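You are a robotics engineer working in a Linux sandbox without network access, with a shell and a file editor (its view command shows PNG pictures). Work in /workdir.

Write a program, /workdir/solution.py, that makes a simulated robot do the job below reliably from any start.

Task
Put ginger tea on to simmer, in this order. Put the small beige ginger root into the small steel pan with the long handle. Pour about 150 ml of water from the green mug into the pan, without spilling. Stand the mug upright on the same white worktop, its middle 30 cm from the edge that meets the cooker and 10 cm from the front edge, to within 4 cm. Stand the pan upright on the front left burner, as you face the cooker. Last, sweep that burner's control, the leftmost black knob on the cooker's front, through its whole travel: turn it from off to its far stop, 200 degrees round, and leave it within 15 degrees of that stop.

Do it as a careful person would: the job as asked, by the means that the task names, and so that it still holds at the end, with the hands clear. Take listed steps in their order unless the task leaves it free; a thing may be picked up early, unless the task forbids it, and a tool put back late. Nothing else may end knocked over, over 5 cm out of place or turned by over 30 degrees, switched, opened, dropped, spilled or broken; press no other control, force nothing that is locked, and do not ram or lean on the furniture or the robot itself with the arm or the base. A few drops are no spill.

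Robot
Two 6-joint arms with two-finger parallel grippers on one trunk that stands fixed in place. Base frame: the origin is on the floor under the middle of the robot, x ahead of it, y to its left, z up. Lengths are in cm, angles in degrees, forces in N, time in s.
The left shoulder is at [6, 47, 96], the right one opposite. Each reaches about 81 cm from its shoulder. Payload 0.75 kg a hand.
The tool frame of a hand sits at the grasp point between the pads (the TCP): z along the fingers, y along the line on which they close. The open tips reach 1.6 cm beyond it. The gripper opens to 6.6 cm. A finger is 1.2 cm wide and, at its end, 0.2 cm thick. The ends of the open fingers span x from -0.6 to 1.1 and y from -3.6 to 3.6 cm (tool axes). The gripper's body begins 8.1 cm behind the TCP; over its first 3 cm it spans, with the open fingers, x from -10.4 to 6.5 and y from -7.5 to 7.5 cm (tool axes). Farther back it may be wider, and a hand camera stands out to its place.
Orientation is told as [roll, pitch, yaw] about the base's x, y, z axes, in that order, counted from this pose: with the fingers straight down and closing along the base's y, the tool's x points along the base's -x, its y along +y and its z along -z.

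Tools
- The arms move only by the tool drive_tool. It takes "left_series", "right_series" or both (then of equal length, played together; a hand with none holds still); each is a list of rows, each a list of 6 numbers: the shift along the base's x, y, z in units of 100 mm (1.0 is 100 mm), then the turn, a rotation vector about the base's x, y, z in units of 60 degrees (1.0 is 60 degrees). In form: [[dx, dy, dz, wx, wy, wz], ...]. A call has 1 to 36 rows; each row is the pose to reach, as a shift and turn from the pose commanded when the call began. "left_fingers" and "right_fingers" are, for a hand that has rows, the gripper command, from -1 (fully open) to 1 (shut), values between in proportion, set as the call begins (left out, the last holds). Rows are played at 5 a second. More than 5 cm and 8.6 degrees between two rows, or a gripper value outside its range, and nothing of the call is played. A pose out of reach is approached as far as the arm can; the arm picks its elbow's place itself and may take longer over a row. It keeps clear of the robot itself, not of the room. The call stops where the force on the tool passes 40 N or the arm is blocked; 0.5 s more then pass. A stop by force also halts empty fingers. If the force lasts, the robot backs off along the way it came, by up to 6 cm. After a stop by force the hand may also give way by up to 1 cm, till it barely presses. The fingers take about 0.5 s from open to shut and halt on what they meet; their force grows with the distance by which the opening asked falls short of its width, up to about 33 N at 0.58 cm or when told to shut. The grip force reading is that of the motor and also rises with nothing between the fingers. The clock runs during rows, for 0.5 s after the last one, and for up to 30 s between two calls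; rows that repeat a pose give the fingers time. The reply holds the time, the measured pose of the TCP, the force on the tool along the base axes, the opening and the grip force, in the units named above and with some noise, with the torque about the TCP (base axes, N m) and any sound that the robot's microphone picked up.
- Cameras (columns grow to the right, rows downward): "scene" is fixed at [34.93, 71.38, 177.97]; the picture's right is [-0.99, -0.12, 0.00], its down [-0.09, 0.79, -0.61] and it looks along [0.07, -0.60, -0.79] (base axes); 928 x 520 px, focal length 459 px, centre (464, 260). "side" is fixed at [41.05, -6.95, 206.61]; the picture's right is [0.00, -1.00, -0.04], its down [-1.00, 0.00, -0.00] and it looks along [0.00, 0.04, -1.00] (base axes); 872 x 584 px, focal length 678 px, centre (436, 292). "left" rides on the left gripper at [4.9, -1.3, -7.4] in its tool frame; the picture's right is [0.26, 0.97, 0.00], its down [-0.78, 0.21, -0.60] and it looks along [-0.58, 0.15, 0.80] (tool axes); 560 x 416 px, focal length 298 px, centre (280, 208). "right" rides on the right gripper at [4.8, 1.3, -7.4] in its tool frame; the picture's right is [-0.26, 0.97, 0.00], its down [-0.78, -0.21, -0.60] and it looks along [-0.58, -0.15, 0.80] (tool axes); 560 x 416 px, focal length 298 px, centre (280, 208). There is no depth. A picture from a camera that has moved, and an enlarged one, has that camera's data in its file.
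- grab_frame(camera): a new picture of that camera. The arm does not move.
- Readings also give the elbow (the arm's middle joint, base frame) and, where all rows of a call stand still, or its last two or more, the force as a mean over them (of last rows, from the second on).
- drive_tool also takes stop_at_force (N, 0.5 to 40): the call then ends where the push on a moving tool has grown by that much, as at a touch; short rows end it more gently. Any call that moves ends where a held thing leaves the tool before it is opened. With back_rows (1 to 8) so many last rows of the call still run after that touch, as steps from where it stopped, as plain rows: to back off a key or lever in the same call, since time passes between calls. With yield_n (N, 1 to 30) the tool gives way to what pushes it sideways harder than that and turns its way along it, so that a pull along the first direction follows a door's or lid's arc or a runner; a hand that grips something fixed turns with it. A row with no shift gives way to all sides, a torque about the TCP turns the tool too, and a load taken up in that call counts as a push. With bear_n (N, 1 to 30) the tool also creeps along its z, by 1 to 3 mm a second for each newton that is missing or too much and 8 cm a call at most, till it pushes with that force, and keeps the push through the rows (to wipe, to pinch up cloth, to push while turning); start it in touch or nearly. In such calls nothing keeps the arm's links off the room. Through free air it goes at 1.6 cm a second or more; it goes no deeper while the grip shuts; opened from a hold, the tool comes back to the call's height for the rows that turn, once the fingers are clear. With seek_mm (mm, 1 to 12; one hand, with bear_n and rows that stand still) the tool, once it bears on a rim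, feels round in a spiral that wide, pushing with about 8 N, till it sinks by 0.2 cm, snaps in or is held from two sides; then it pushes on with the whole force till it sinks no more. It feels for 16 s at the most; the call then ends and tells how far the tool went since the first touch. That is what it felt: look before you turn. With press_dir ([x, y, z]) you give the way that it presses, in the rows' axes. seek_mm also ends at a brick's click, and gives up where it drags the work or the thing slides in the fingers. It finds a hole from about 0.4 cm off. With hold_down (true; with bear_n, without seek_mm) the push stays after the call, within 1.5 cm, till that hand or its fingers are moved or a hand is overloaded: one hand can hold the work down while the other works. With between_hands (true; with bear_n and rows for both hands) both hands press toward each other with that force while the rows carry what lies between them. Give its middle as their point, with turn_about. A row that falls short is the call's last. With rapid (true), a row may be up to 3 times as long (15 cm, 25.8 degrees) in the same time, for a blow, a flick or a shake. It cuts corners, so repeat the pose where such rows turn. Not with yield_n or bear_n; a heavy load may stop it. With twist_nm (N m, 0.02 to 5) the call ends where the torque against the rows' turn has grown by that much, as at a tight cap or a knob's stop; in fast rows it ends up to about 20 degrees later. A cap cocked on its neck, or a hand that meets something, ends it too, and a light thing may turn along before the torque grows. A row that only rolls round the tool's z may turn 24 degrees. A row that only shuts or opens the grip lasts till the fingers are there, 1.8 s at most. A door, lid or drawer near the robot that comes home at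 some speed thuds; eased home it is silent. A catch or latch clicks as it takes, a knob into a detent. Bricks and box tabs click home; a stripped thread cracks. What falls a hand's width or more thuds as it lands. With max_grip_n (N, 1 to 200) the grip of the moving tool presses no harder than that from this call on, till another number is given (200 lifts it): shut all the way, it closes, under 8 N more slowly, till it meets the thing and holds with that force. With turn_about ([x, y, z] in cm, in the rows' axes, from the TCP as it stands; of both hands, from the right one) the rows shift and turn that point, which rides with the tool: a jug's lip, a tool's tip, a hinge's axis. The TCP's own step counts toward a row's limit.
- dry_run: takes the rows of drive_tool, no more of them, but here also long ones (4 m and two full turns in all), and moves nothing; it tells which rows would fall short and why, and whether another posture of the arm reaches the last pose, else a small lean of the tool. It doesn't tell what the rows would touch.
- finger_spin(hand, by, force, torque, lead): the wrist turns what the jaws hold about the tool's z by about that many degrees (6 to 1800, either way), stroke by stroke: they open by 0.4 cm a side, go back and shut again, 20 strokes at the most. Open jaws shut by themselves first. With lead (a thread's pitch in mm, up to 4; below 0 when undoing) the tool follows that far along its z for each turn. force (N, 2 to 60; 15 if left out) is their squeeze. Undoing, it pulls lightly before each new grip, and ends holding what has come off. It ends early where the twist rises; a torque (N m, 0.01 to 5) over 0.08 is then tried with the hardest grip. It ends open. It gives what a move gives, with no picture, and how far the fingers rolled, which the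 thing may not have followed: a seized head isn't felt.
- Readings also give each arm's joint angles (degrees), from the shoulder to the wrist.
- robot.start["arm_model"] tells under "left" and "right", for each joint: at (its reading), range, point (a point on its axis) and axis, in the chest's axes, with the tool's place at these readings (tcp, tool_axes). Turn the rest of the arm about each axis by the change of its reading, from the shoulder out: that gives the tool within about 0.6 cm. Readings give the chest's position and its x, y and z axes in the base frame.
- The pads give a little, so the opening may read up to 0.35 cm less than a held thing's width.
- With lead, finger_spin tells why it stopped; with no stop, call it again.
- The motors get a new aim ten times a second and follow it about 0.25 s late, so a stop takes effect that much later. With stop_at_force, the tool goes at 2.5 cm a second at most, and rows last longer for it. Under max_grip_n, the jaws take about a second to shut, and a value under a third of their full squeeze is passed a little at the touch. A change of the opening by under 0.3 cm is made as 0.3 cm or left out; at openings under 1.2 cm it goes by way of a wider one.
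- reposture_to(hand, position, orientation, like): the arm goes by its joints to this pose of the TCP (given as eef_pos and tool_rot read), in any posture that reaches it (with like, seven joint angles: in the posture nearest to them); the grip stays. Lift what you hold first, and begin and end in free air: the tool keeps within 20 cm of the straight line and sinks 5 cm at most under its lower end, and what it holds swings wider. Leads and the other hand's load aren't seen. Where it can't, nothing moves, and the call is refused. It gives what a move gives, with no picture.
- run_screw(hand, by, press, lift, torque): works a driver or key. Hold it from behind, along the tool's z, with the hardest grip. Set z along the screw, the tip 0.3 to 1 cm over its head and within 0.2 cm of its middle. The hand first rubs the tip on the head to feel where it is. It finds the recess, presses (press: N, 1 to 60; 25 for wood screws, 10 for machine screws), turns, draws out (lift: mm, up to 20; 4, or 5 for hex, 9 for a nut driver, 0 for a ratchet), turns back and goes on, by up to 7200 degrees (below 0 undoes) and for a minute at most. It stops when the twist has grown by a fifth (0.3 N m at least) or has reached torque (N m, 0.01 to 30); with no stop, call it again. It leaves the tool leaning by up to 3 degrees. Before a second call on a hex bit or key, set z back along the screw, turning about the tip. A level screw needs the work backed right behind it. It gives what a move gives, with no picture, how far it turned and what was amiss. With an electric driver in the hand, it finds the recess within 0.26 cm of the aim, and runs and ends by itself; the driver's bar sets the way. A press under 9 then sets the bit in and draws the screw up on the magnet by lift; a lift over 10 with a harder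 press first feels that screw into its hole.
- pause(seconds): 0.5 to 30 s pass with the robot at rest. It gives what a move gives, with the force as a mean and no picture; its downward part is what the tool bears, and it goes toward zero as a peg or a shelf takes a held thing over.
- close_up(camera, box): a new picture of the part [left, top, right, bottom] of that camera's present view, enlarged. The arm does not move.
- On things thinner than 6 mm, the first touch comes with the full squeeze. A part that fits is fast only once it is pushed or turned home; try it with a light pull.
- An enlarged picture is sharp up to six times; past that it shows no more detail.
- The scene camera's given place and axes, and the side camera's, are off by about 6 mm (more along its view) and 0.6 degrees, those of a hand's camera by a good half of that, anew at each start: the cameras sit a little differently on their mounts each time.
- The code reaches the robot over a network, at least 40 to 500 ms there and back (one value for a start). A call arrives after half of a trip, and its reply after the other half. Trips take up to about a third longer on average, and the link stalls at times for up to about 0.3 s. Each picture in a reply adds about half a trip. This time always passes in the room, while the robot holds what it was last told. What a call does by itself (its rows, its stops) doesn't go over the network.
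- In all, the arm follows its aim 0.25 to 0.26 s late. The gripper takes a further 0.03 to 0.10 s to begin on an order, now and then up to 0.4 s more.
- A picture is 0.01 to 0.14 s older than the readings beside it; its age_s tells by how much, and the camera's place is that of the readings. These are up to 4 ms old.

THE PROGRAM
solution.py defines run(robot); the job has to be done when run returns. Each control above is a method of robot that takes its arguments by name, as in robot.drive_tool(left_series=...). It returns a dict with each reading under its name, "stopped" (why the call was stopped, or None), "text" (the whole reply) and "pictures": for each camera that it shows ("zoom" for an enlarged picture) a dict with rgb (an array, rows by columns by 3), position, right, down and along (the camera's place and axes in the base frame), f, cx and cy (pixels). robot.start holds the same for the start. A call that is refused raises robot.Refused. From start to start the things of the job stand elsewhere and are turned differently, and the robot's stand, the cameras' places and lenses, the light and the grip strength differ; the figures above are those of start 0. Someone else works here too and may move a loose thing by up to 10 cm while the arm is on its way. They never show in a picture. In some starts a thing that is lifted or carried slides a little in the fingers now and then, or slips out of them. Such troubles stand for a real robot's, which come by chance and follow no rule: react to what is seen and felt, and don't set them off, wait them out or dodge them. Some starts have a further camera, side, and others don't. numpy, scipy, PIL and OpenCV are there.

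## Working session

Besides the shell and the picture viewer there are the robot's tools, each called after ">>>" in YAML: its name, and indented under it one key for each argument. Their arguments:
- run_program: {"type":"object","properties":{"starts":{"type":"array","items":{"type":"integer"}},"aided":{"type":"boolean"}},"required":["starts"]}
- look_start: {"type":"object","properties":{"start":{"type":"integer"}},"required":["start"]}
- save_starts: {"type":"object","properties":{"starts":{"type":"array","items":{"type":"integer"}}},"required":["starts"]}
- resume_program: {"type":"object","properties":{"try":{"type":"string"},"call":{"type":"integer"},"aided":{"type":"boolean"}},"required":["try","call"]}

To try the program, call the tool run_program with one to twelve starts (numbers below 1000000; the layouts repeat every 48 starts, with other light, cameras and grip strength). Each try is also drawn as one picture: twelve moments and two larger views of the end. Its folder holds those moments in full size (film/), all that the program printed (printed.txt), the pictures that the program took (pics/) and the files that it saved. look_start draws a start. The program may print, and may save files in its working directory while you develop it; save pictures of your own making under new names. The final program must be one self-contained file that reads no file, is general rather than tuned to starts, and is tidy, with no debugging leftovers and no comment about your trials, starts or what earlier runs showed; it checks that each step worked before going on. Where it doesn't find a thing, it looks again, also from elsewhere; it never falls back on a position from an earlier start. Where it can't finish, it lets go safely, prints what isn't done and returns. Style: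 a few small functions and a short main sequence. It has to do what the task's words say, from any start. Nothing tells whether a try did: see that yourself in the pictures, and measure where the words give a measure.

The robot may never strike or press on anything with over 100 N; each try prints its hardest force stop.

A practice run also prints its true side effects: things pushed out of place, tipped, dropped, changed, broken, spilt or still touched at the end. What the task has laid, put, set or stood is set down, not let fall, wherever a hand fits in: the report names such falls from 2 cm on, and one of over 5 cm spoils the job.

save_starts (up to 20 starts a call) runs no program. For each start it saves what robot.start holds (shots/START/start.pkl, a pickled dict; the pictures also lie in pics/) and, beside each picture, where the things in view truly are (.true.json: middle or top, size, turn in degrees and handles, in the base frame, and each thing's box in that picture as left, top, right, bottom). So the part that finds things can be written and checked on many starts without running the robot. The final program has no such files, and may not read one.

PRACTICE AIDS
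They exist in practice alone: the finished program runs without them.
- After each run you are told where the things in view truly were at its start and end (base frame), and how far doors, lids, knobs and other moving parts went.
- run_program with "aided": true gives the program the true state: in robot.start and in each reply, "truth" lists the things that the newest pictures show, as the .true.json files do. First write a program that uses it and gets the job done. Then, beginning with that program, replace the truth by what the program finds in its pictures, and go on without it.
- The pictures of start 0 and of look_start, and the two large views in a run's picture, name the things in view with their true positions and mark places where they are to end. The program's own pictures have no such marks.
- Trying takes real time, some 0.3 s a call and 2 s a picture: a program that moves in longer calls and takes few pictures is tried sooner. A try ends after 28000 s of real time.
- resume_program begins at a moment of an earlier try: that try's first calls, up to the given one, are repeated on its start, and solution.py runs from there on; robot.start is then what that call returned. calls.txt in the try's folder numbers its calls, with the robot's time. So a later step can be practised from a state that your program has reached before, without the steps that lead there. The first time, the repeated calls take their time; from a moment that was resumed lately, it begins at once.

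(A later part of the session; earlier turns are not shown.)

```bash
cd /workdir; wc -l src/*.py; cat src/a_geom.py src/b_view.py src/c_models.py
```

```text
   78 src/a_geom.py
  235 src/b_view.py
  128 src/c_models.py
  236 src/d_arm.py
   29 src/e_find.py
   85 src/f_kitchen.py
   86 src/g_ginger.py
  138 src/h_mug.py
   58 src/k_knob.py
 1073 total
"""Ginger tea: ginger into the pan, water from the mug, mug aside, pan on the burner, knob round.

Lengths are in cm, angles in degrees, places in the robot's base frame.
"""
import copy
from collections import namedtuple
from itertools import chain, product

import cv2
import numpy as np
from scipy import ndimage
from scipy.spatial import cKDTree
from scipy.spatial.transform import Rotation

X, Y, Z = np.eye(3)
FINGERS_DOWN = np.diag([-1.0, 1.0, -1.0])

SHOULDERS = {"left": np.array([6.0, 47.0, 96.0]), "right": np.array([6.0, -47.0, 96.0])}
UPPER_ARM, FOREARM, HAND_LENGTH, ELBOW_OFFSET = 30.6, 30.0, 20.0, 11.25
FULL_STRETCH = 58.5
CAMERA_PLACE = np.array([4.9, 0, -7.4])
JOINT_RANGE = np.array([(-175, 175), (-104, 70), (0, 0), (2, 178), (-175, 175), (-105, 126), (-175, 175)])

WORKTOP_Z, CLEAR_Z = 91.4, 108.0
MUG_RADIUS, MUG_BORE, MUG_HEIGHT, MUG_DEPTH = 3.87, 3.5, 9.5, 8.9
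PAN_RADIUS, PAN_HEIGHT = 6.8, 6.9
DIAL_RADIUS, KNOB_TRAVEL = 3.1, 200


# ---------------------------------------------------------------- geometry

def norm(v):
    return np.linalg.norm(v, axis=-1)


def unit(v):
    v = np.asarray(v, float)
    return v / norm(v)[..., None]


def heading(angle):
    """Level unit vector(s) at this angle from the base's x axis."""
    a = np.radians(angle)
    return np.stack([np.cos(a), np.sin(a), np.zeros_like(a)], -1)


def bearing(v):
    return np.degrees(np.arctan2(v[1], v[0]))


def wrap(angle):
    return (angle + 180) % 360 - 180


def turn(vector):
    """Rotation matrix of a rotation vector."""
    return Rotation.from_rotvec(vector, degrees=True).as_matrix()


def turn_of(matrix):
    return Rotation.from_matrix(matrix).as_rotvec(degrees=True)


def angle_between(a, b):
    return np.degrees(np.arccos(np.clip(unit(a) @ unit(b), -1, 1)))


def tool_axes(along, closing):
    z = unit(along)
    y = unit(closing - z * (closing @ z))
    return np.column_stack([np.cross(y, z), y, z])


def aim(course, dip):
    """Tool axes that point along a course, dipped below level, the jaws closing level."""
    d = np.radians(dip)
    return tool_axes(heading(course) * np.cos(d) - Z * np.sin(d), heading(course + 90))


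# ---------------------------------------------------------------- pictures

class View:
    """A picture with its camera; `hidden` marks the pixels that the hand's own fingers cover."""

    def __init__(self, picture):
        self.rgb = np.asarray(picture["rgb"], np.float32)
        self.eye = np.array(picture["position"], float)
        self.axes = np.array([picture[k] for k in ("right", "down", "along")], float)
        self.f, self.centre = picture["f"], np.array([picture["cx"], picture["cy"]], float)
        self.size = np.array(self.rgb.shape[1::-1])
        self.hidden = np.zeros(self.rgb.shape[:2], np.uint8)
        self.maps = {}

    def project(self, points):
        c = (points - self.eye) @ self.axes.T
        return self.centre + self.f * c[..., :2] / np.maximum(c[..., 2:], 0.05)

    def rays(self, pixels):
        return unit((pixels - self.centre) / self.f @ self.axes[:2] + self.axes[2])

    def scale(self, points):
        """Pixels to the cm at these points."""
        return self.f / np.maximum((points - self.eye) @ self.axes[2], 1.0)

    def box(self, place, radius):
        """A part of the picture, of the picture's shape, that holds this much round a place."""
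        half = np.minimum(radius * self.scale(place) * self.size / self.size[1], self.size / 2)
        middle = np.clip(self.project(place), half, self.size - half)
        return np.r_[middle - half, middle + half].round().astype(int).tolist()

    def shows(self, pixels):
        inside = np.all((pixels > 1) & (pixels < self.size - 1), -1)
        u, v = np.moveaxis(np.clip(pixels, 0, self.size - 1).astype(int), -1, 0)
        return inside & (self.hidden[v, u] == 0)

    def read(self, quality, pixels):
        """How green, dark, ... the picture is at these pixels, for the light that falls there."""
        if quality not in self.maps:
            light = cv2.blur(self.rgb.mean(2), (61, 61)) + 25
            self.maps[quality] = QUALITIES[quality](*np.moveaxis(cv2.GaussianBlur(self.rgb, (0, 0), 0.7), -1, 0)) / light
        at = [pixels[..., 1] - 0.5, pixels[..., 0] - 0.5]
        return ndimage.map_coordinates(self.maps[quality], at, order=1, mode="nearest")

    def without_cooker(self, corner):
        """The same view with all to the right of the worktop hidden."""
        view = copy.copy(self)
        rays = self.rays(np.dstack(np.meshgrid(*(np.arange(n) + 0.5 for n in self.size))))
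        beside = self.eye[1] + rays[..., 1] * (corner[2] - self.eye[2]) / np.minimum(rays[..., 2], -1e-3)
        view.hidden = self.hidden | (beside < corner[1] + 0.8)
        return view

    def hide(self, points):
        outline = self.project(points).clip(-5000, 5000).astype(np.int32)
        cv2.fillConvexPoly(self.hidden, cv2.convexHull(outline), 1)

    def hide_fingers(self, tcp, axes, opening):
        ribs = [(1.8, -0.8, 0.8, -0.15, 0.45), (-3.5, -3.5, 2.3, 0.2, 2.7), (-5.5, -4.6, 3.1, 0.4, 3.1),
                (-7.0, -4.6, 3.0, 0.5, 3.1)]
        for side in (-1, 1):
            corners = np.array([(x, side * (opening / 2 + y), z)
                                for z, *box in ribs for x in box[:2] for y in box[2:]])
            self.hide(tcp + corners @ axes.T)
        smooth = cv2.medianBlur(self.rgb.astype(np.uint8), 5).astype(float)
        grey = (smooth.max(2) < 150) & (np.ptp(smooth, axis=2) < 12 + 0.33 * smooth.max(2))
        self.hidden = cv2.dilate(cv2.dilate(self.hidden, np.ones((9, 9))) & grey, np.ones((9, 9)))

    def rotate(self, rotation, pivot):
        self.eye = pivot + rotation @ (self.eye - pivot)
        self.axes = self.axes @ rotation.T


QUALITIES = {
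    "green": lambda r, g, b: 3 * np.maximum(g - r, -0.1 * g),
    "dark": lambda r, g, b: -0.45 * (r + g + b),
    "tan": lambda r, g, b: 2.5 * np.minimum(0.8 * r - b, 4 * (g - 0.5 * r)),
    "white": lambda r, g, b: 1.3 * np.minimum(np.minimum(r, g), b),
}


def squaring_turn(view, doubt):
    """The rotation that makes the room's straight edges in a view run along the base axes."""
    grey = np.sqrt(view.rgb.mean(2) * 255).astype(np.uint8)
    found = cv2.createLineSegmentDetector().detect(grey)[0]
    if found is None:
        return np.eye(3)
    ends = found.reshape(-1, 2, 2) + 0.5
    length = norm(ends[:, 1] - ends[:, 0])
    keep = (length > 12) & view.shows(ends.mean(1))
    if keep.sum() < 5:
        return np.eye(3)
    rays, length = view.rays(ends[keep]), length[keep]
    normals = unit(np.cross(rays[:, 0], rays[:, 1]))
    noise = np.hypot(0.5 / length, 0.004)[:, None] * np.sqrt(1 - unit(rays.sum(1)) ** 2).clip(0.2)
    doubt = np.radians(doubt)
    steps = np.linspace(-2.4, 2.4, 15) * doubt
    tries = np.stack(np.meshgrid(steps, steps, steps), -1).reshape(-1, 3)
    misses = (normals + np.cross(tries[:, None], normals)) / (noise + 0.17 * doubt)
    votes = np.exp(-0.5 * (misses ** 2).min(2)) @ np.minimum(length, 80)
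    best = Rotation.from_rotvec(tries[np.argmax(votes * np.exp(-0.02 * (norm(tries) / doubt) ** 2))])
    each = np.arange(len(normals))
    for width in (4, 3, 3, 2, 1.5, 1.5, 1.5):
        n = best.apply(normals)
        axis = np.abs(n / noise).argmin(1)
        miss = (n / noise)[each, axis]
        slope = np.cross(n, np.eye(3)[axis]) / noise[each, axis, None]
        weighted = slope.T / (1 + (miss / width) ** 2) ** 2
        step = np.linalg.solve(weighted @ slope + np.eye(3) / doubt ** 2,
                               weighted @ miss + best.as_rotvec() / doubt ** 2)
        best = Rotation.from_rotvec(-step) * best
    return best.as_matrix()


# ---------------------------------------------------------------- fitting outlines to pictures
# A pose is [x, y, z, yaw, lean about x, lean about y]. A model takes the camera's place in the
# thing's own frame and gives the edges seen from there.

Edge = namedtuple("Edge", "points inward seen quality")


def axes_of(pose):
    return turn([pose[4], pose[5], 0]) @ turn(Z * pose[3])


def pose_of(place, axes):
    swing = np.cross(Z, axes[:, 2])
    lean = swing / max(norm(swing), 1e-9) * angle_between(Z, axes[:, 2])
    return np.r_[place, bearing(turn(-lean) @ axes[:, 0]), lean[:2]]


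def curve_edge(points, inward, eye, quality, seen=True):
    """An edge along a curve; the quality is higher on the side that `inward` points to."""
    across = unit(np.cross(np.gradient(points, axis=0), points - eye))
    across *= np.where((across * inward).sum(1) < 0, -1, 1)[:, None]
    return Edge(points, across, np.broadcast_to(seen, len(points)), quality)


def bar_edges(spine, half_width, half_depth, eye, quality):
    """Both sides of a bar of oval section whose spine lies in the x-z plane."""
    along = unit(np.gradient(spine, axis=0))
    across = unit(np.cross(along, spine - eye))
    reach = np.hypot(half_width * across[:, 1], half_depth * (across * np.cross(along, Y)).sum(1))
    return [Edge(spine + s * reach[:, None] * across, -s * across, np.ones(len(spine), bool), quality)
            for s in (1, -1)]


def resample(table, count):
    table = np.array(table, float)
    at = np.linspace(0, len(table) - 1, count)
    return np.column_stack([np.interp(at, np.arange(len(table)), column) for column in table.T])


def placed_edges(view, model, pose):
    axes = axes_of(pose)
    return [Edge(pose[:3] + e.points @ axes.T, e.inward @ axes.T, e.seen, e.quality)
            for e in model((view.eye - pose[:3]) @ axes)]


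def contrast(view, model, pose, shifts, margin):
    """For each shift of the pose, how plainly the picture shows the model's outline (at most 1)."""
    total, count, expected = 0, 0, 0
    for edge in placed_edges(view, model, pose):
        points, step = edge.points[edge.seen] + shifts[:, None], margin * edge.inward[edge.seen]
        inner, outer = view.project(points + step), view.project(points - step)
        rise = view.read(edge.quality.strip("~"), inner) - view.read(edge.quality.strip("~"), outer)
        rise = 0.5 * np.tanh(np.abs(rise) * 3) if "~" in edge.quality else np.tanh(rise * 1.5)
        shown = view.shows(inner) & view.shows(outer)
        total, count, expected = total + (rise * shown).sum(1), count + shown.sum(1), expected + edge.seen.sum()
    return total / np.maximum(0.5 * (count + expected), 1)


def grid(reach, step):
    """Shifts of up to `reach` along x, y and z."""
    lines = [np.arange(-int(r / s), int(r / s) + 1) * s for r, s in zip(reach, np.broadcast_to(step, 3))]
    return np.stack(np.meshgrid(*lines), -1).reshape(-1, 3)


def candidates(view, model, pose, shifts, yaws, margin, count):
    """The best few, well apart, of all these shifts and turns of a pose."""
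    poses = [pose + np.r_[0, 0, 0, yaw, 0, 0] for yaw in yaws]
    scores = np.array([contrast(view, model, p, shifts, margin) for p in poses])
    found = []
    for _ in range(count):
        i, j = np.unravel_index(scores.argmax(), scores.shape)
        found.append(poses[i] + np.r_[shifts[j], 0, 0, 0])
        scores[:, norm(shifts - shifts[j]) < 1.5] = -1
    return found


def search(view, model, pose, shifts, yaws, margin):
    return candidates(view, model, pose, shifts, yaws, margin, 1)[0]


def edge_offsets(view, edge, reach):
    """How far inward of each point of an edge the picture has a step, and how clear that is."""
    offsets = np.linspace(-1.5, 1.5, 31) * reach
    pixels = view.project(edge.points[:, None] + offsets[:, None] * edge.inward[:, None])
    profile = view.read(edge.quality.strip("~"), pixels)
    width = np.clip(1.0 / np.median(view.scale(edge.points)) / (0.1 * reach), 1.2, 4)
    rise = ndimage.gaussian_filter1d(profile, width, order=1, mode="nearest") * width * 2.5
    rise = np.abs(rise) if "~" in edge.quality else rise
    peak = (rise * np.exp(-0.5 * (offsets / reach) ** 2))[:, 2:-2].argmax(1) + 2
    before, at, after = (rise[np.arange(len(peak)), peak + k] for k in (-1, 0, 1))
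    exact = peak + np.clip(0.5 * (after - before) / np.maximum(2 * at - before - after, 1e-6), -1, 1)
    clear = np.clip((at - 0.05) / 0.15, 0, 1)
    return (exact - 15) * 0.1 * reach, clear, edge.seen & view.shows(pixels[:, 10:21]).all(1)


def fit(views, model, pose, doubt, reach=0.8):
    """Settles a pose on the edges in the views. Gives it with the share of the outline that agrees."""
    start, doubt = np.array(pose, float), np.array(doubt, float)
    pose, free = start.copy(), np.flatnonzero(doubt)
    for reach in reach * np.array([1, 1, 0.7, 0.5, 0.35, 0.25, 0.25]):
        slopes, misses, weights, counted, seen = [], [], [], [], 0
        spins = np.radians([turn_of(axes_of(pose + 0.01 * step) @ axes_of(pose).T) * 100 for step in np.eye(6)[3:]])
        for view in views:
            for edge in placed_edges(view, model, pose):
                near = max(reach, 2 / np.median(view.scale(edge.points)))
                miss, clear, shown = edge_offsets(view, edge, near)
                slopes.append(np.c_[edge.inward, np.cross(edge.points - pose[:3], edge.inward) @ spins.T][:, free])
                misses.append(miss)
                weights.append(clear * shown / (1 + (2 * miss / near) ** 2) ** 2)
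                counted.append(shown)
                seen += edge.seen.sum()
        slope, miss, weight = np.vstack(slopes), np.concatenate(misses), np.concatenate(weights)
        weighted, prior = slope.T * weight / 0.15 ** 2, 1 / doubt[free] ** 2
        pose[free] += np.linalg.solve(weighted @ slope + np.diag(prior),
                                      weighted @ miss - prior * (pose - start)[free])
    return pose, weight.sum() / max(np.concatenate(counted).sum(), 0.5 * seen)


def best_fit(view, model, poses, doubt, reach):
    return max((fit([view], model, pose, doubt, reach) for pose in poses), key=lambda found: found[1])


# ---------------------------------------------------------------- the things' shapes

MUG_EAR = resample([(4.3, 0, 7.7), (5.3, 0, 8.05), (6.3, 0, 7.75), (6.95, 0, 6.8), (7.15, 0, 5.5),
                    (6.75, 0, 4.1), (6.0, 0, 3.0), (5.2, 0, 2.3), (4.3, 0, 1.95)], 17)
PAN_GRIP = resample([(9.4, 0, 5.5, 1.2), (11, 0, 5.95, 1.15), (13, 0, 6.5, 1.33), (15, 0, 7.1, 1.48),
                     (17, 0, 7.65, 1.52), (19, 0, 8.2, 1.5), (20.3, 0, 8.55, 1.4)], 22)


def before_cylinder(points, eye, radius, height):
    """Which points have an upright cylinder on their line of sight, before or behind them."""
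    ray = points - eye
    nearest = -(ray[:, :2] @ eye[:2]) / (ray[:, :2] ** 2).sum(1)
    rise = np.where(np.abs(ray[:, 2]) < 1e-6, 1e-6, ray[:, 2])
    ends = np.sort(np.column_stack([-eye[2] / rise, (height - eye[2]) / rise]), 1)
    t = np.clip(nearest, ends[:, 0], ends[:, 1])
    return norm(eye[:2] + t[:, None] * ray[:, :2]) < radius


def mug_body(eye):
    facing = bearing(eye)
    half = np.degrees(np.arccos(MUG_RADIUS / max(norm(eye[:2]), MUG_RADIUS + 0.1)))
    heights = np.linspace(1, MUG_HEIGHT - 0.5, 14)[:, None] * Z
    edges = [curve_edge(MUG_RADIUS * heading(a) + heights, -heading(a), eye, "green")
             for a in (facing - half, facing + half)]
    front = heading(facing + np.linspace(-0.9, 0.9, 20) * half)
    edges.append(curve_edge(3.8 * front + 0.35 * Z, Z, eye, "green"))
    if eye[2] > MUG_HEIGHT + 1.5:
        around = heading(facing + np.linspace(-180, 180, 36, endpoint=False))
        edges.append(curve_edge(3.75 * around + MUG_HEIGHT * Z, around, eye, "green"))
    else:
        edges.append(curve_edge(3.85 * front + (MUG_HEIGHT - 0.05) * Z, -Z, eye, "green"))
    return edges


def mug_ear(eye):
    return [e._replace(seen=~before_cylinder(e.points, eye, MUG_RADIUS + 0.2, MUG_HEIGHT))
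            for e in bar_edges(MUG_EAR, 0.75, 0.45, eye, "green")]


def mug_model(eye):
    return mug_body(eye) + mug_ear(eye)


def pan_handle(eye):
    edges = bar_edges(PAN_GRIP[:, :3], PAN_GRIP[:, 3], 1.05, eye, "dark")
    arc = np.radians(np.linspace(20, 160, 6))
    root = np.column_stack([9.1 - 0.25 * np.sin(arc), 1.1 * np.cos(arc), 5.4 + 0.9 * np.sin(arc)])
    return edges + [curve_edge(root, X, eye, "dark")]


def pan_bowl(eye, spout=0.0):
    angles = np.linspace(-180, 180, 48, endpoint=False)
    spout = spout * np.exp(-((angles + 90) / 17) ** 2)
    rim = (PAN_RADIUS + spout)[:, None] * heading(angles) + PAN_HEIGHT * Z
    far = heading(bearing(eye) + 180 + np.linspace(-70, 70, 16))
    floor = 6.1 * far + 0.5 * Z
    at_rim = floor + (eye - floor) * (PAN_HEIGHT - 0.5) / max(eye[2] - 0.5, 0.1)
    return [curve_edge(rim, -heading(angles), eye, "~dark"),
            curve_edge(floor, Z, eye, "~dark", norm(at_rim[:, :2]) < 6)]


def pan_model(eye):
    return pan_handle(eye) + pan_bowl(eye, spout=0.85)


def ginger_model(eye):
    around = heading(np.linspace(0, 360, 28, endpoint=False))
    radii, centre = np.array([3.2, 1.35, 1.05]), 1.05 * Z
    towards = unit((eye - centre) / radii)
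    side = unit(np.cross(towards, X + 0.01 * Y))
    ring = around[:, :1] * side + around[:, 1:2] * np.cross(towards, side)
    return [curve_edge(centre + ring * radii, -ring * radii, eye, "tan")]


def corner_model(eye):
    """The worktop's corner between its front edge and the cooker."""
    run = np.linspace(1, 32, 32)[:, None]
    slab = 2.9 * Z * (eye[0] < 0)
    return [curve_edge(run * X + 0.4 * Y, Y, eye, "white"), curve_edge(run * Y - slab, X + Z * (eye[0] < 0), eye, "white")]



def dial_model(eye):
    """The dial plate of a cooker knob; z is the knob's axis, x is up. Its foot is lost against a dark gap."""
    around = heading(np.linspace(-140, 140, 41))
    return [curve_edge(DIAL_RADIUS * around + 0.2 * Z, -around, eye, "dark")]


def mark_model(eye):
    """The yellow mark on a knob's bar."""
    line = np.linspace(0.6, 1.6, 12)[:, None] * X + 2.9 * Z
    return [curve_edge(line + 0.14 * s * Y, -s * Y, eye, "tan") for s in (1, -1)]


# ---------------------------------------------------------------- keeping clear

def block(xs, ys, zs):
    lines = [np.linspace(low, high, int((high - low) / 1.2) + 2) for low, high in (xs, ys, zs)]
    return np.stack(np.meshgrid(*lines), -1).reshape(-1, 3)


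def tube(radius, low, high):
    return np.vstack([radius * heading(np.arange(0, 360, 50 / radius)) + z * Z for z in np.arange(high, low - 0.1, -0.95)])


def hand_cloud(opening):
    """Points on the gripper, in its tool frame."""
    finger = np.vstack([block((-wide, wide + 0.2), (opening / 2, opening / 2 + thick), (z, z))
                        for z, wide, thick in resample([(1.6, 0.6, 0.2), (-2.4, 2, 1.8), (-6.4, 3, 2.7)], 9)])
    return np.vstack([finger, finger * [1, -1, 1], block((-3, 3), (-7.7, 7.7), (-11, -7.2)),
                      block((4, 6.5), (-2.4, 2.4), (-9.3, -6.8)), block((-10.4, -3), (-2.5, 2.5), (-14, -9)),
                      block((-3, 3), (-2.5, 2.5), (-20, -11))])


GINGER_CLOUD = np.vstack([block((-3.3, 3.3), (-0.7, 0.7), (0.7, 1.6)), block((-2, 2), (-1.4, 1.4), (0, 2.2))])
MUG_CLOUD = np.vstack([tube(MUG_RADIUS, 0, MUG_HEIGHT), *(MUG_EAR + [0.5, y, 0] for y in (-0.8, 0.8))])
PAN_CLOUD = np.vstack([tube(PAN_RADIUS, 0, PAN_HEIGHT), block((-1, 1), (-7.6, -7.6), (PAN_HEIGHT, PAN_HEIGHT)),
                       block((7, 9), (-1, 1), (6.2, 6.2)), *(PAN_GRIP[:, :3] + [0, y, 1] for y in (-1.2, 0, 1.2))])


def placed(cloud, pose):
    return pose[:3] + cloud @ axes_of(pose).T


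def clearance(cloud, obstacles):
    """The least distance, counted up to 2 cm, from a cloud of points to a tree of obstacles."""
    return min(obstacles.query(cloud, distance_upper_bound=2)[0].min(), 2)
```

```bash
cd /workdir; cat src/d_arm.py src/e_find.py
```

```text
# ---------------------------------------------------------------- the arms

class Setback(Exception):
    """A step has gone wrong and has to be begun again."""


def postures(side, place, axes):
    """Both sets of joint angles (wrist bent either way) that reach a pose; none if it is too far."""
    mirror = -1 if side == "left" else 1
    span = span_of(side, place, axes)
    reach = norm(span)
    if not 9 < reach < UPPER_ARM + FOREARM - 0.3:
        return []
    lift, fold = (np.degrees(np.arccos((a * a + reach * reach - b * b) / (2 * a * reach)))
                  for a, b in ((UPPER_ARM, FOREARM), (FOREARM, UPPER_ARM)))
    waist, lean = bearing(span), angle_between(Z, span)
    at_wrist = (turn(Z * waist) @ turn(Y * (lean + fold))).T @ axes
    bend = angle_between(Z, at_wrist[:, 2])
    first = bearing(at_wrist[:, 2])
    last = bearing((turn(Z * first) @ turn(Y * bend)).T @ at_wrist[:, 0])
    return [np.array([mirror * waist, lean - lift - ELBOW_OFFSET, 0, lift + fold + ELBOW_OFFSET,
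                      mirror * wrap(first + flip), sign * bend, mirror * wrap(last + flip)])
            for flip, sign in ((0, 1), (180, -1))]


def leeway(joints):
    """Degrees that the joint nearest to its stop has left."""
    return np.delete(np.minimum(joints - JOINT_RANGE[:, 0], JOINT_RANGE[:, 1] - joints), 2).min()


def wrist_ease(joints):
    return np.minimum(joints - JOINT_RANGE[:, 0], JOINT_RANGE[:, 1] - joints)[4:].min()


def span_of(side, place, axes):
    """From the shoulder to the wrist."""
    return place - HAND_LENGTH * axes[:, 2] - SHOULDERS[side]


def in_reach(side, place, axes):
    return (norm(span_of(side, place, axes)) < FULL_STRETCH - 0.2
            and any(leeway(joints) > 5 for joints in postures(side, place, axes)))


def drawn_in(side, place, axes):
    """The place itself or, if it is too far, the nearest one on its level that the arm stretches to."""
    span = span_of(side, place, axes)
    excess = norm(span[:2]) - np.sqrt(max(FULL_STRETCH ** 2 - span[2] ** 2, 0))
    return place - max(excess, 0) * heading(bearing(span))


def first_in_reach(side, poses):
    for pose in poses:
        if in_reach(side, *pose):
            return pose
    raise Setback(f"the {side} arm can't reach")


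def between(start, end, step, swing):
    """Poses from one to another, the last included, at most `step` and `swing` apart."""
    rotation = turn_of(end[1] @ start[1].T)
    count = int(np.ceil(max(norm(end[0] - start[0]) / step, norm(rotation) / swing, 1)))
    return [(start[0] + share * (end[0] - start[0]), turn(share * rotation) @ start[1])
            for share in np.arange(1, count + 1) / count]


class Hand:
    """An arm with its gripper and camera. `skew` is what the tool is truly turned beyond its reading."""

    def __init__(self, robot, side, readings):
        self.robot, self.side, self.readings = robot, side, readings
        self.skew = np.eye(3)
        self.load = self.hold = self.taken_at = None

    def call(self, control, **arguments):
        reply = getattr(self.robot, control)(**arguments)
        self.readings.update(reply)
        return reply

    def reading(self, name):
        return np.array(self.readings[f"{self.side}_{name}"], float)

    @property
    def place(self):
        return self.reading("eef_pos")

    @property
    def read_axes(self):
        return Rotation.from_euler("xyz", self.reading("tool_rot"), degrees=True).as_matrix() @ FINGERS_DOWN

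    @property
    def axes(self):
        return self.read_axes @ self.skew

    @property
    def opening(self):
        return float(self.reading("grip_width"))

    def note_hold(self, pose):
        """Remembers how the thing at this pose sits in the hand."""
        self.hold = self.axes.T @ (pose[:3] - self.place), self.axes.T @ axes_of(pose)

    def held_pose(self, slip=np.eye(3)):
        return pose_of(self.place + self.axes @ slip @ self.hold[0], self.axes @ slip @ self.hold[1])

    def bringing(self, place, axes):
        """The tool's pose that has the held thing at this place, with these axes."""
        tool = axes @ self.hold[1].T
        return place - tool @ self.hold[0], tool

    def play(self, poses, **options):
        """Plays poses as rows, from where the tool is. Tells whether they all ran."""
        place, axes = self.place, self.axes
        for first in range(0, len(poses), 36):
            part = poses[first:first + 36]
            rows = [np.r_[(p - place) / 10, turn_of(a @ axes.T) / 60].tolist() for p, a in part]
            if self.call("drive_tool", **{f"{self.side}_series": rows}, **options)["stopped"]:
                print('STOP', self.readings['stopped'][:75])  #dbg
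                self.check_load()
                return False
            if norm(turn_of(part[-1][1] @ self.axes.T)) > 6: print('SHORT', self.readings['text'][:200])  #dbg
            place, axes = part[-1]
        self.check_load()
        return True

    def move(self, place, axes=None, speed=12.0, within=4.0, **options):
        """Goes straight to a pose and makes up for sag till it is `within` so many cm of it."""
        axes = self.axes if axes is None else axes
        goal = drawn_in(self.side, place, axes), axes
        stops = 0
        for _ in range(4):
            poses = between((self.place, self.axes), goal, speed / 5, min(0.6 * speed, 8))
            stopped = not self.play(poses + poses[-1:], **options)
            miss = max(norm(goal[0] - self.place), norm(turn_of(goal[1] @ self.axes.T)) / 4)
            if miss < within or stopped and "stop_at_force" in options:
                return
            stops += stopped
            if stops > 1:
                raise Setback(f"the {self.side} arm is blocked")

    def swing_to(self, place, axes, like=None):
        """Goes through free air by the joints, into the posture that is farthest from their stops."""
        place = drawn_in(self.side, place, axes @ self.skew.T)
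        options = postures(self.side, place, axes @ self.skew.T)
        if like is None:
            like = max(options, key=wrist_ease)
        orientation = Rotation.from_matrix(axes @ self.skew.T @ FINGERS_DOWN).as_euler("xyz", degrees=True)
        return not self.call("reposture_to", hand=self.side, position=place.tolist(), orientation=orientation.tolist(),
                             like=like.tolist())["stopped"]

    def travel(self, place, axes, like=None):
        """Rises clear of the things on the worktop, crosses over, and comes down to a pose."""
        if self.place[2] < CLEAR_Z - 1:
            self.move(np.r_[self.place[:2], CLEAR_Z])
        self.swing_to(np.r_[place[:2], max(place[2], CLEAR_Z)], axes, like)
        self.move(place, axes, within=0.6)

    def park(self):
        place = SHOULDERS[self.side] + [22, 0, 20]
        if norm(self.place - place) > 4:
            self.travel(place, FINGERS_DOWN)

    def hover(self, target, distance, dip, aside=0.12):
        """Has the camera look at a place past the fingers, as steeply as the arm can, up to `dip`."""
        course = bearing(target - SHOULDERS[self.side])
        ahead = distance * np.array([-0.11, aside if self.side == "left" else -aside, 1])
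        self.travel(*first_in_reach(self.side, [(target - aim(course, d) @ ahead, aim(course, d))
                                                for d in range(dip, 25, -3)]))

    def touch(self, direction, force, rows):
        """Creeps on until the tool bears lightly on something. Gives how far it went."""
        place = self.place
        self.play([(place, self.axes)] * rows, bear_n=force, press_dir=unit(direction).tolist())
        return (self.place - place) @ unit(direction)

    def fingers(self, opening, rows=3, **options):
        command = float(np.clip(1 - opening / 3.3, -1, 1))
        self.play([(self.place, self.axes)] * rows, **{f"{self.side}_fingers": command}, **options)
        return self.opening

    def check_load(self):
        if self.load and self.opening < self.load.least_width:
            name, self.load = self.load.name, None
            raise Setback(f"the {name} isn't between the fingers")

    def grasp(self, thing, pose, force):
        """Shuts the fingers on the thing that stands at this pose."""
        self.fingers(0, rows=8, max_grip_n=force)
        self.note_hold(pose)
        self.load, self.taken_at = thing, (self.place, self.axes)
        self.check_load()

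    def set_down(self, place, axes):
        """Carries the load over a pose of the tool and lowers it till it stands.

        The joints' friction reads as a force when a move sets in, so the tool is sinking before it feels.
        """
        self.move(np.r_[place[:2], max(self.place[2], place[2] + 4.5)], axes, speed=8)
        self.move(place + 4.5 * Z, axes, speed=6, within=0.5)
        self.move(place + 1.5 * Z, axes, speed=4)
        print('over', self.place - place, self.reading('wrist_force'))  #dbg
        self.move(place - 2.5 * Z, axes, speed=2, stop_at_force=7)
        print('set down', self.place - place, self.reading('wrist_force'))  #dbg
        if self.place[2] > place[2] + 1:
            self.move(place - 0.5 * Z, axes, speed=2)
            print('further', self.place - place, self.reading('wrist_force'))  #dbg

    def let_go(self, away):
        """Opens a little, draws back, and opens fully."""
        self.load = None
        self.fingers(self.opening + 1.6, rows=4)
        self.move(self.place + away, speed=6)
        self.fingers(6.6)

    def close_up(self, view, place, radius):
        """An enlarged picture of what lies round a place in the view just taken."""
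        zoomed = View(self.call("close_up", camera=self.side, box=view.box(place, radius))["pictures"]["zoom"])
        zoomed.hide_fingers(self.place, self.read_axes, self.opening)
        zoomed.rotate(self.axes @ self.read_axes.T, self.place)
        return zoomed

    def look(self, level=True):
        """A picture of the hand's camera, set square by the room's edges."""
        view = View(self.call("grab_frame", camera=self.side)["pictures"][self.side])
        view.hide_fingers(self.place, self.read_axes, self.opening)
        if level:
            self.skew = self.read_axes.T @ squaring_turn(view, 3.0) @ self.read_axes
        view.rotate(self.axes @ self.read_axes.T, self.place)
        return view

    def hide_load(self, view):
        if self.load:
            view.hide(placed(1.08 * self.load.cloud, self.held_pose()))
        return view


# ---------------------------------------------------------------- finding things

# `body` is the part of `model` that is sought first, turned by each of `yaws`, to within `margin`.
Thing = namedtuple("Thing", "name body model cloud yaws margin sure least_width")
MUG = Thing("mug", mug_body, mug_model, MUG_CLOUD, [0], 0.7, 0.33, 0.35)
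PAN = Thing("pan", pan_bowl, pan_model, PAN_CLOUD, [0], 0.3, 0.42, 1.6)
BOWL = PAN._replace(model=pan_bowl, sure=0.3)
GINGER = Thing("ginger", ginger_model, ginger_model, GINGER_CLOUD, range(0, 180, 15), 0.6, 0.45, 1.0)


def find(view, thing, near, shifts, height_doubt):
    """The pose of a thing that stands at one of these shifts from a pose, or None."""
    spots = candidates(view, thing.body, np.r_[near[:4], 0, 0], shifts, thing.yaws, thing.margin, 6)
    if thing.model is not thing.body:
        around = grid((1.8 * thing.margin,) * 2 + (0,), 0.6 * thing.margin + 0.1)
        spots = [search(view, thing.model, spot, around, range(0, 360, 5), 0.38) for spot in spots]
    pose, score = best_fit(view, thing.model, spots, [2, 2, height_doubt, 15 * (thing is not BOWL), 0, 0], 0.6)
    LOG.append((thing.name, pose, score))  #dbg
    return pose if score > thing.sure else None


def find_corner(view):
    pose = search(view, corner_model, np.r_[38, -5, WORKTOP_Z, 0, 0, 0], grid((20, 35, 0), 0.7), [0], 0.8)
    pose, score = fit([view], corner_model, pose, [2, 2, 0, 0, 0, 0])
    LOG.append(('corner', pose, score))  #dbg
    return pose[:3] if score > 0.3 else None
LOG = []  #dbg
```

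```bash
cd /workdir; cat src/f_kitchen.py src/g_ginger.py
```

```text
class Kitchen:
    """The hands, the fixed cameras, where the things were last seen, and the worktop's corner at the cooker."""

    def __init__(self, robot):
        readings = dict(robot.start)
        self.left, self.right = Hand(robot, "left", readings), Hand(robot, "right", readings)
        self.cameras = [name for name in ("scene", "side") if name in robot.start["pictures"]]
        self.corner = None
        self.poses = {}
        self.water_to_keep = None

    def fixed_views(self, place, radius):
        """Each fixed camera's enlarged picture of what lies round a place."""
        for camera in self.cameras:
            whole = View(self.left.call("grab_frame", camera=camera)["pictures"][camera])
            view = View(self.left.call("close_up", camera=camera, box=whole.box(place, radius))["pictures"]["zoom"])
            view.rotate(squaring_turn(whole, 0.5), view.eye)
            yield view

    def hand_views(self, places):
        """Pictures from the left hand, which looks at each of these places in turn."""
        for place in places:
            self.left.hover(place, 26, 75)
            yield self.left.look()

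    def find(self, view, thing, near, reach, height_doubt=0.0):
        """The pose of a thing on the front part of the worktop, within reach (x, y) of a pose, or None."""
        shifts = grid((*reach, 0), 1.15 * thing.margin)
        x, y, _ = (near[:3] + shifts - self.corner).T
        shifts = shifts[(x > 0) & (y > 0) & (x < (37 if thing.name == "pan" else 27))]
        return find(view.without_cooker(self.corner) if thing is PAN else view, thing, near, shifts, height_doubt)

    def survey(self):
        for hand in (self.left, self.right):
            hand.park()
        ahead = np.array([48.0, 8, WORKTOP_Z])
        for view in chain(self.fixed_views(ahead, 50), self.hand_views([ahead - 15 * Y, ahead])):
            self.corner = find_corner(view)
            if self.corner is not None:
                return self.locate(GINGER, MUG, PAN)
        raise Setback("the worktop's corner wasn't found")

    def locate(self, *things):
        """Seeks things all over the worktop, from one viewpoint after another."""
        for hand in (self.left, self.right):
            hand.park()
        middle = np.r_[self.corner + [18, 22, 0], 0]
        spots = [self.corner + [x, y, 0] for x, y in ((12, 20), (22, 12), (12, 35))]
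        for view in chain(self.fixed_views(middle[:3], 30), self.hand_views(spots)):
            found = {thing.name: self.find(view, thing, middle, (18, 22)) for thing in things}
            print('locate', [(n, p[:4], round(float(s), 2)) for n, p, s in LOG[-len(things):]])  #dbg
            self.poses.update({name: pose for name, pose in found.items() if pose is not None})
            things = [thing for thing in things if found[thing.name] is None]
            if not things:
                return
        raise Setback(f"the {things[0].name} wasn't found")

    def inspect(self, hand, thing, go_and_look):
        """Takes a near look at a thing, following it if it has been moved. Gives its pose and the view."""
        for _ in range(5):
            expected = self.poses[thing.name]
            view = go_and_look(expected)
            seen = self.find(view, thing, expected, (11, 11), 1.0)
            print('inspect', LOG[-1][0], LOG[-1][1][:4], round(LOG[-1][2], 2), turn_of(hand.skew))  #dbg
            if seen is None and hand.load:
                break
            if seen is None:
                self.locate(PAN if thing is BOWL else thing)
            elif norm(seen[:2] - expected[:2]) > 3:
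                self.poses[thing.name] = np.r_[seen[:2], expected[2], seen[3:]]
            else:
                self.poses[thing.name] = seen
                return seen, view
        raise Setback(f"the {thing.name} doesn't show from near by")

    def look_down(self, hand, thing, height, distance, dip, aside=0.12):
        def go_and_look(pose):
            hand.hover(pose[:3] + height * Z, distance, dip, aside)
            return hand.hide_load(hand.look())
        return self.inspect(hand, thing, go_and_look)

    def obstacles(self, *things):
        return cKDTree(np.vstack([placed(thing.cloud, self.poses[thing.name]) for thing in things]))


# ---------------------------------------------------------------- the ginger

def ginger_grip(ginger, axes):
    """The tool's place with the fingertips beside the root, a little past its middle, just short of the worktop."""
    tips = ginger[:3] + 1.4 * heading(bearing(-axes[:, 0])) + (0.45 + 2.3 * abs(axes[2, 1]) - 0.6 * axes[2, 0]) * Z
    return tips - 1.6 * axes[:, 2] * [0.5, 0.5, 1]


def ginger_approach(side, ginger, obstacles):
    """Tool axes that come at the root steeply and lengthwise, as far as reach and its neighbours allow."""
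    toward = bearing(ginger[:3] - SHOULDERS[side])
    along = toward + (ginger[3] - toward + 90) % 180 - 90
    cloud = hand_cloud(4.8)
    options = []
    for askew, dip, bank in product(range(-24, 25, 8), range(45, 95, 7), (-12, 0, 12)):
        axes = turn(heading(along + askew) * bank) @ aim(along + askew, dip)
        way = [ginger_grip(ginger, axes) - back * axes[:, 2] for back in (0, 4, 8)]
        if in_reach(side, way[0], axes):
            room = min(clearance(place + cloud @ axes.T, obstacles) for place in way)
            options.append((room - (askew / 30) ** 2 - abs(bank) / 40 - abs(dip - 78) / 80, axes))
    if not options:
        raise Setback("the ginger is out of reach")
    return max(options, key=lambda option: option[0])[1]


def take_ginger(kitchen):
    hand = kitchen.left
    ginger, _ = kitchen.look_down(hand, GINGER, 1, 12, 80)
    axes = ginger_approach(hand.side, ginger, kitchen.obstacles(MUG, PAN))
    hand.move(ginger_grip(ginger, axes) - 10 * axes[:, 2], axes)
    hand.move(ginger_grip(ginger, axes) - 4 * axes[:, 2], axes, within=0.4)
    view = hand.look()
    ginger = search(view, ginger_model, ginger, grid((2, 2, 0), 0.3), [0], 0.4)
    ginger, score = fit([view], ginger_model, ginger, [2, 2, 1, 10, 0, 0], 0.6)
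    print('near', ginger[:4], round(score, 2), turn_of(hand.skew))  #dbg
    if score < 0.35:
        raise Setback("the ginger isn't before the fingers")
    place = ginger_grip(ginger, axes)
    hand.move(place + 1.5 * Z, axes, speed=5, within=0.35, left_fingers=-0.45)
    hand.move(place, axes, speed=3, within=0.35)
    print('at ginger', hand.place - place, hand.reading('wrist_force'))  #dbg
    if PROBE: probe_table(hand, place, axes, ginger)  #dbg
    hand.grasp(GINGER, ginger, 20)
    print('gripped', hand.place - place, hand.opening)  #dbg
    if hand.opening > 3.3:
        hand.let_go(5 * Z)
        raise Setback("the fingers have caught more than the ginger")
    hand.move(hand.place - 6 * axes[:, 2], speed=6)


def release_pose(hand, pan):
    """The tool's lowest pose over the pan's middle: the hand's camera stays above the rim, the root above the floor."""
    course = bearing(pan[:3] - SHOULDERS[hand.side])
    root = hand.hold[0] + GINGER_CLOUD @ hand.hold[1].T

    def lowest(dip):
        axes = aim(course, dip)
        return pan[:3] + max(PAN_HEIGHT + 0.6 - CAMERA_PLACE @ axes[2], 0.3 - (root @ axes[2]).min()) * Z, axes
    return first_in_reach(hand.side, map(lowest, range(68, 30, -1)))


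def ginger_shows(view, pan):
    """Whether a patch much yellower than the steel shows in the pan's opening."""
    opening = np.zeros_like(view.hidden)
    cv2.fillConvexPoly(opening, view.project(placed(tube(6.3, PAN_HEIGHT, PAN_HEIGHT), pan)).astype(np.int32), 1)
    red, _, blue = cv2.GaussianBlur(view.rgb, (0, 0), 1)[(opening > 0) & (view.hidden == 0)].T
    yellow = (red - blue) / (red + 10)
    print('ginger area', (yellow > np.median(yellow) + 0.28).sum() / view.scale(pan[:3]) ** 2)  #dbg
    return (yellow > np.median(yellow) + 0.28).sum() > 3 * view.scale(pan[:3]) ** 2


def put_ginger(kitchen):
    hand = kitchen.left
    take_ginger(kitchen)
    pan, _ = kitchen.look_down(hand, BOWL, 4, 19, 70, aside=0.75)
    place, axes = release_pose(hand, pan)
    hand.move(np.r_[place[:2], pan[2] + 14], axes, within=0.6)
    hand.move(place + 2.5 * Z, axes, speed=6, within=0.4)
    hand.move(place, axes, speed=3)
    print('release', place - pan[:3], hand.place - place, 'dip', round(angle_between(Z, axes[:, 2]) - 90), true_tilt(hand, GINGER), truth(hand, 'ginger root')['centre'], true_pan(hand)[:2]); hand.look(False)  #dbg
    hand.let_go(12 * Z)
    pan, view = kitchen.look_down(hand, BOWL, 3, 21, 70)
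    if not ginger_shows(view, pan):
        raise Setback("the ginger doesn't show in the pan")
```

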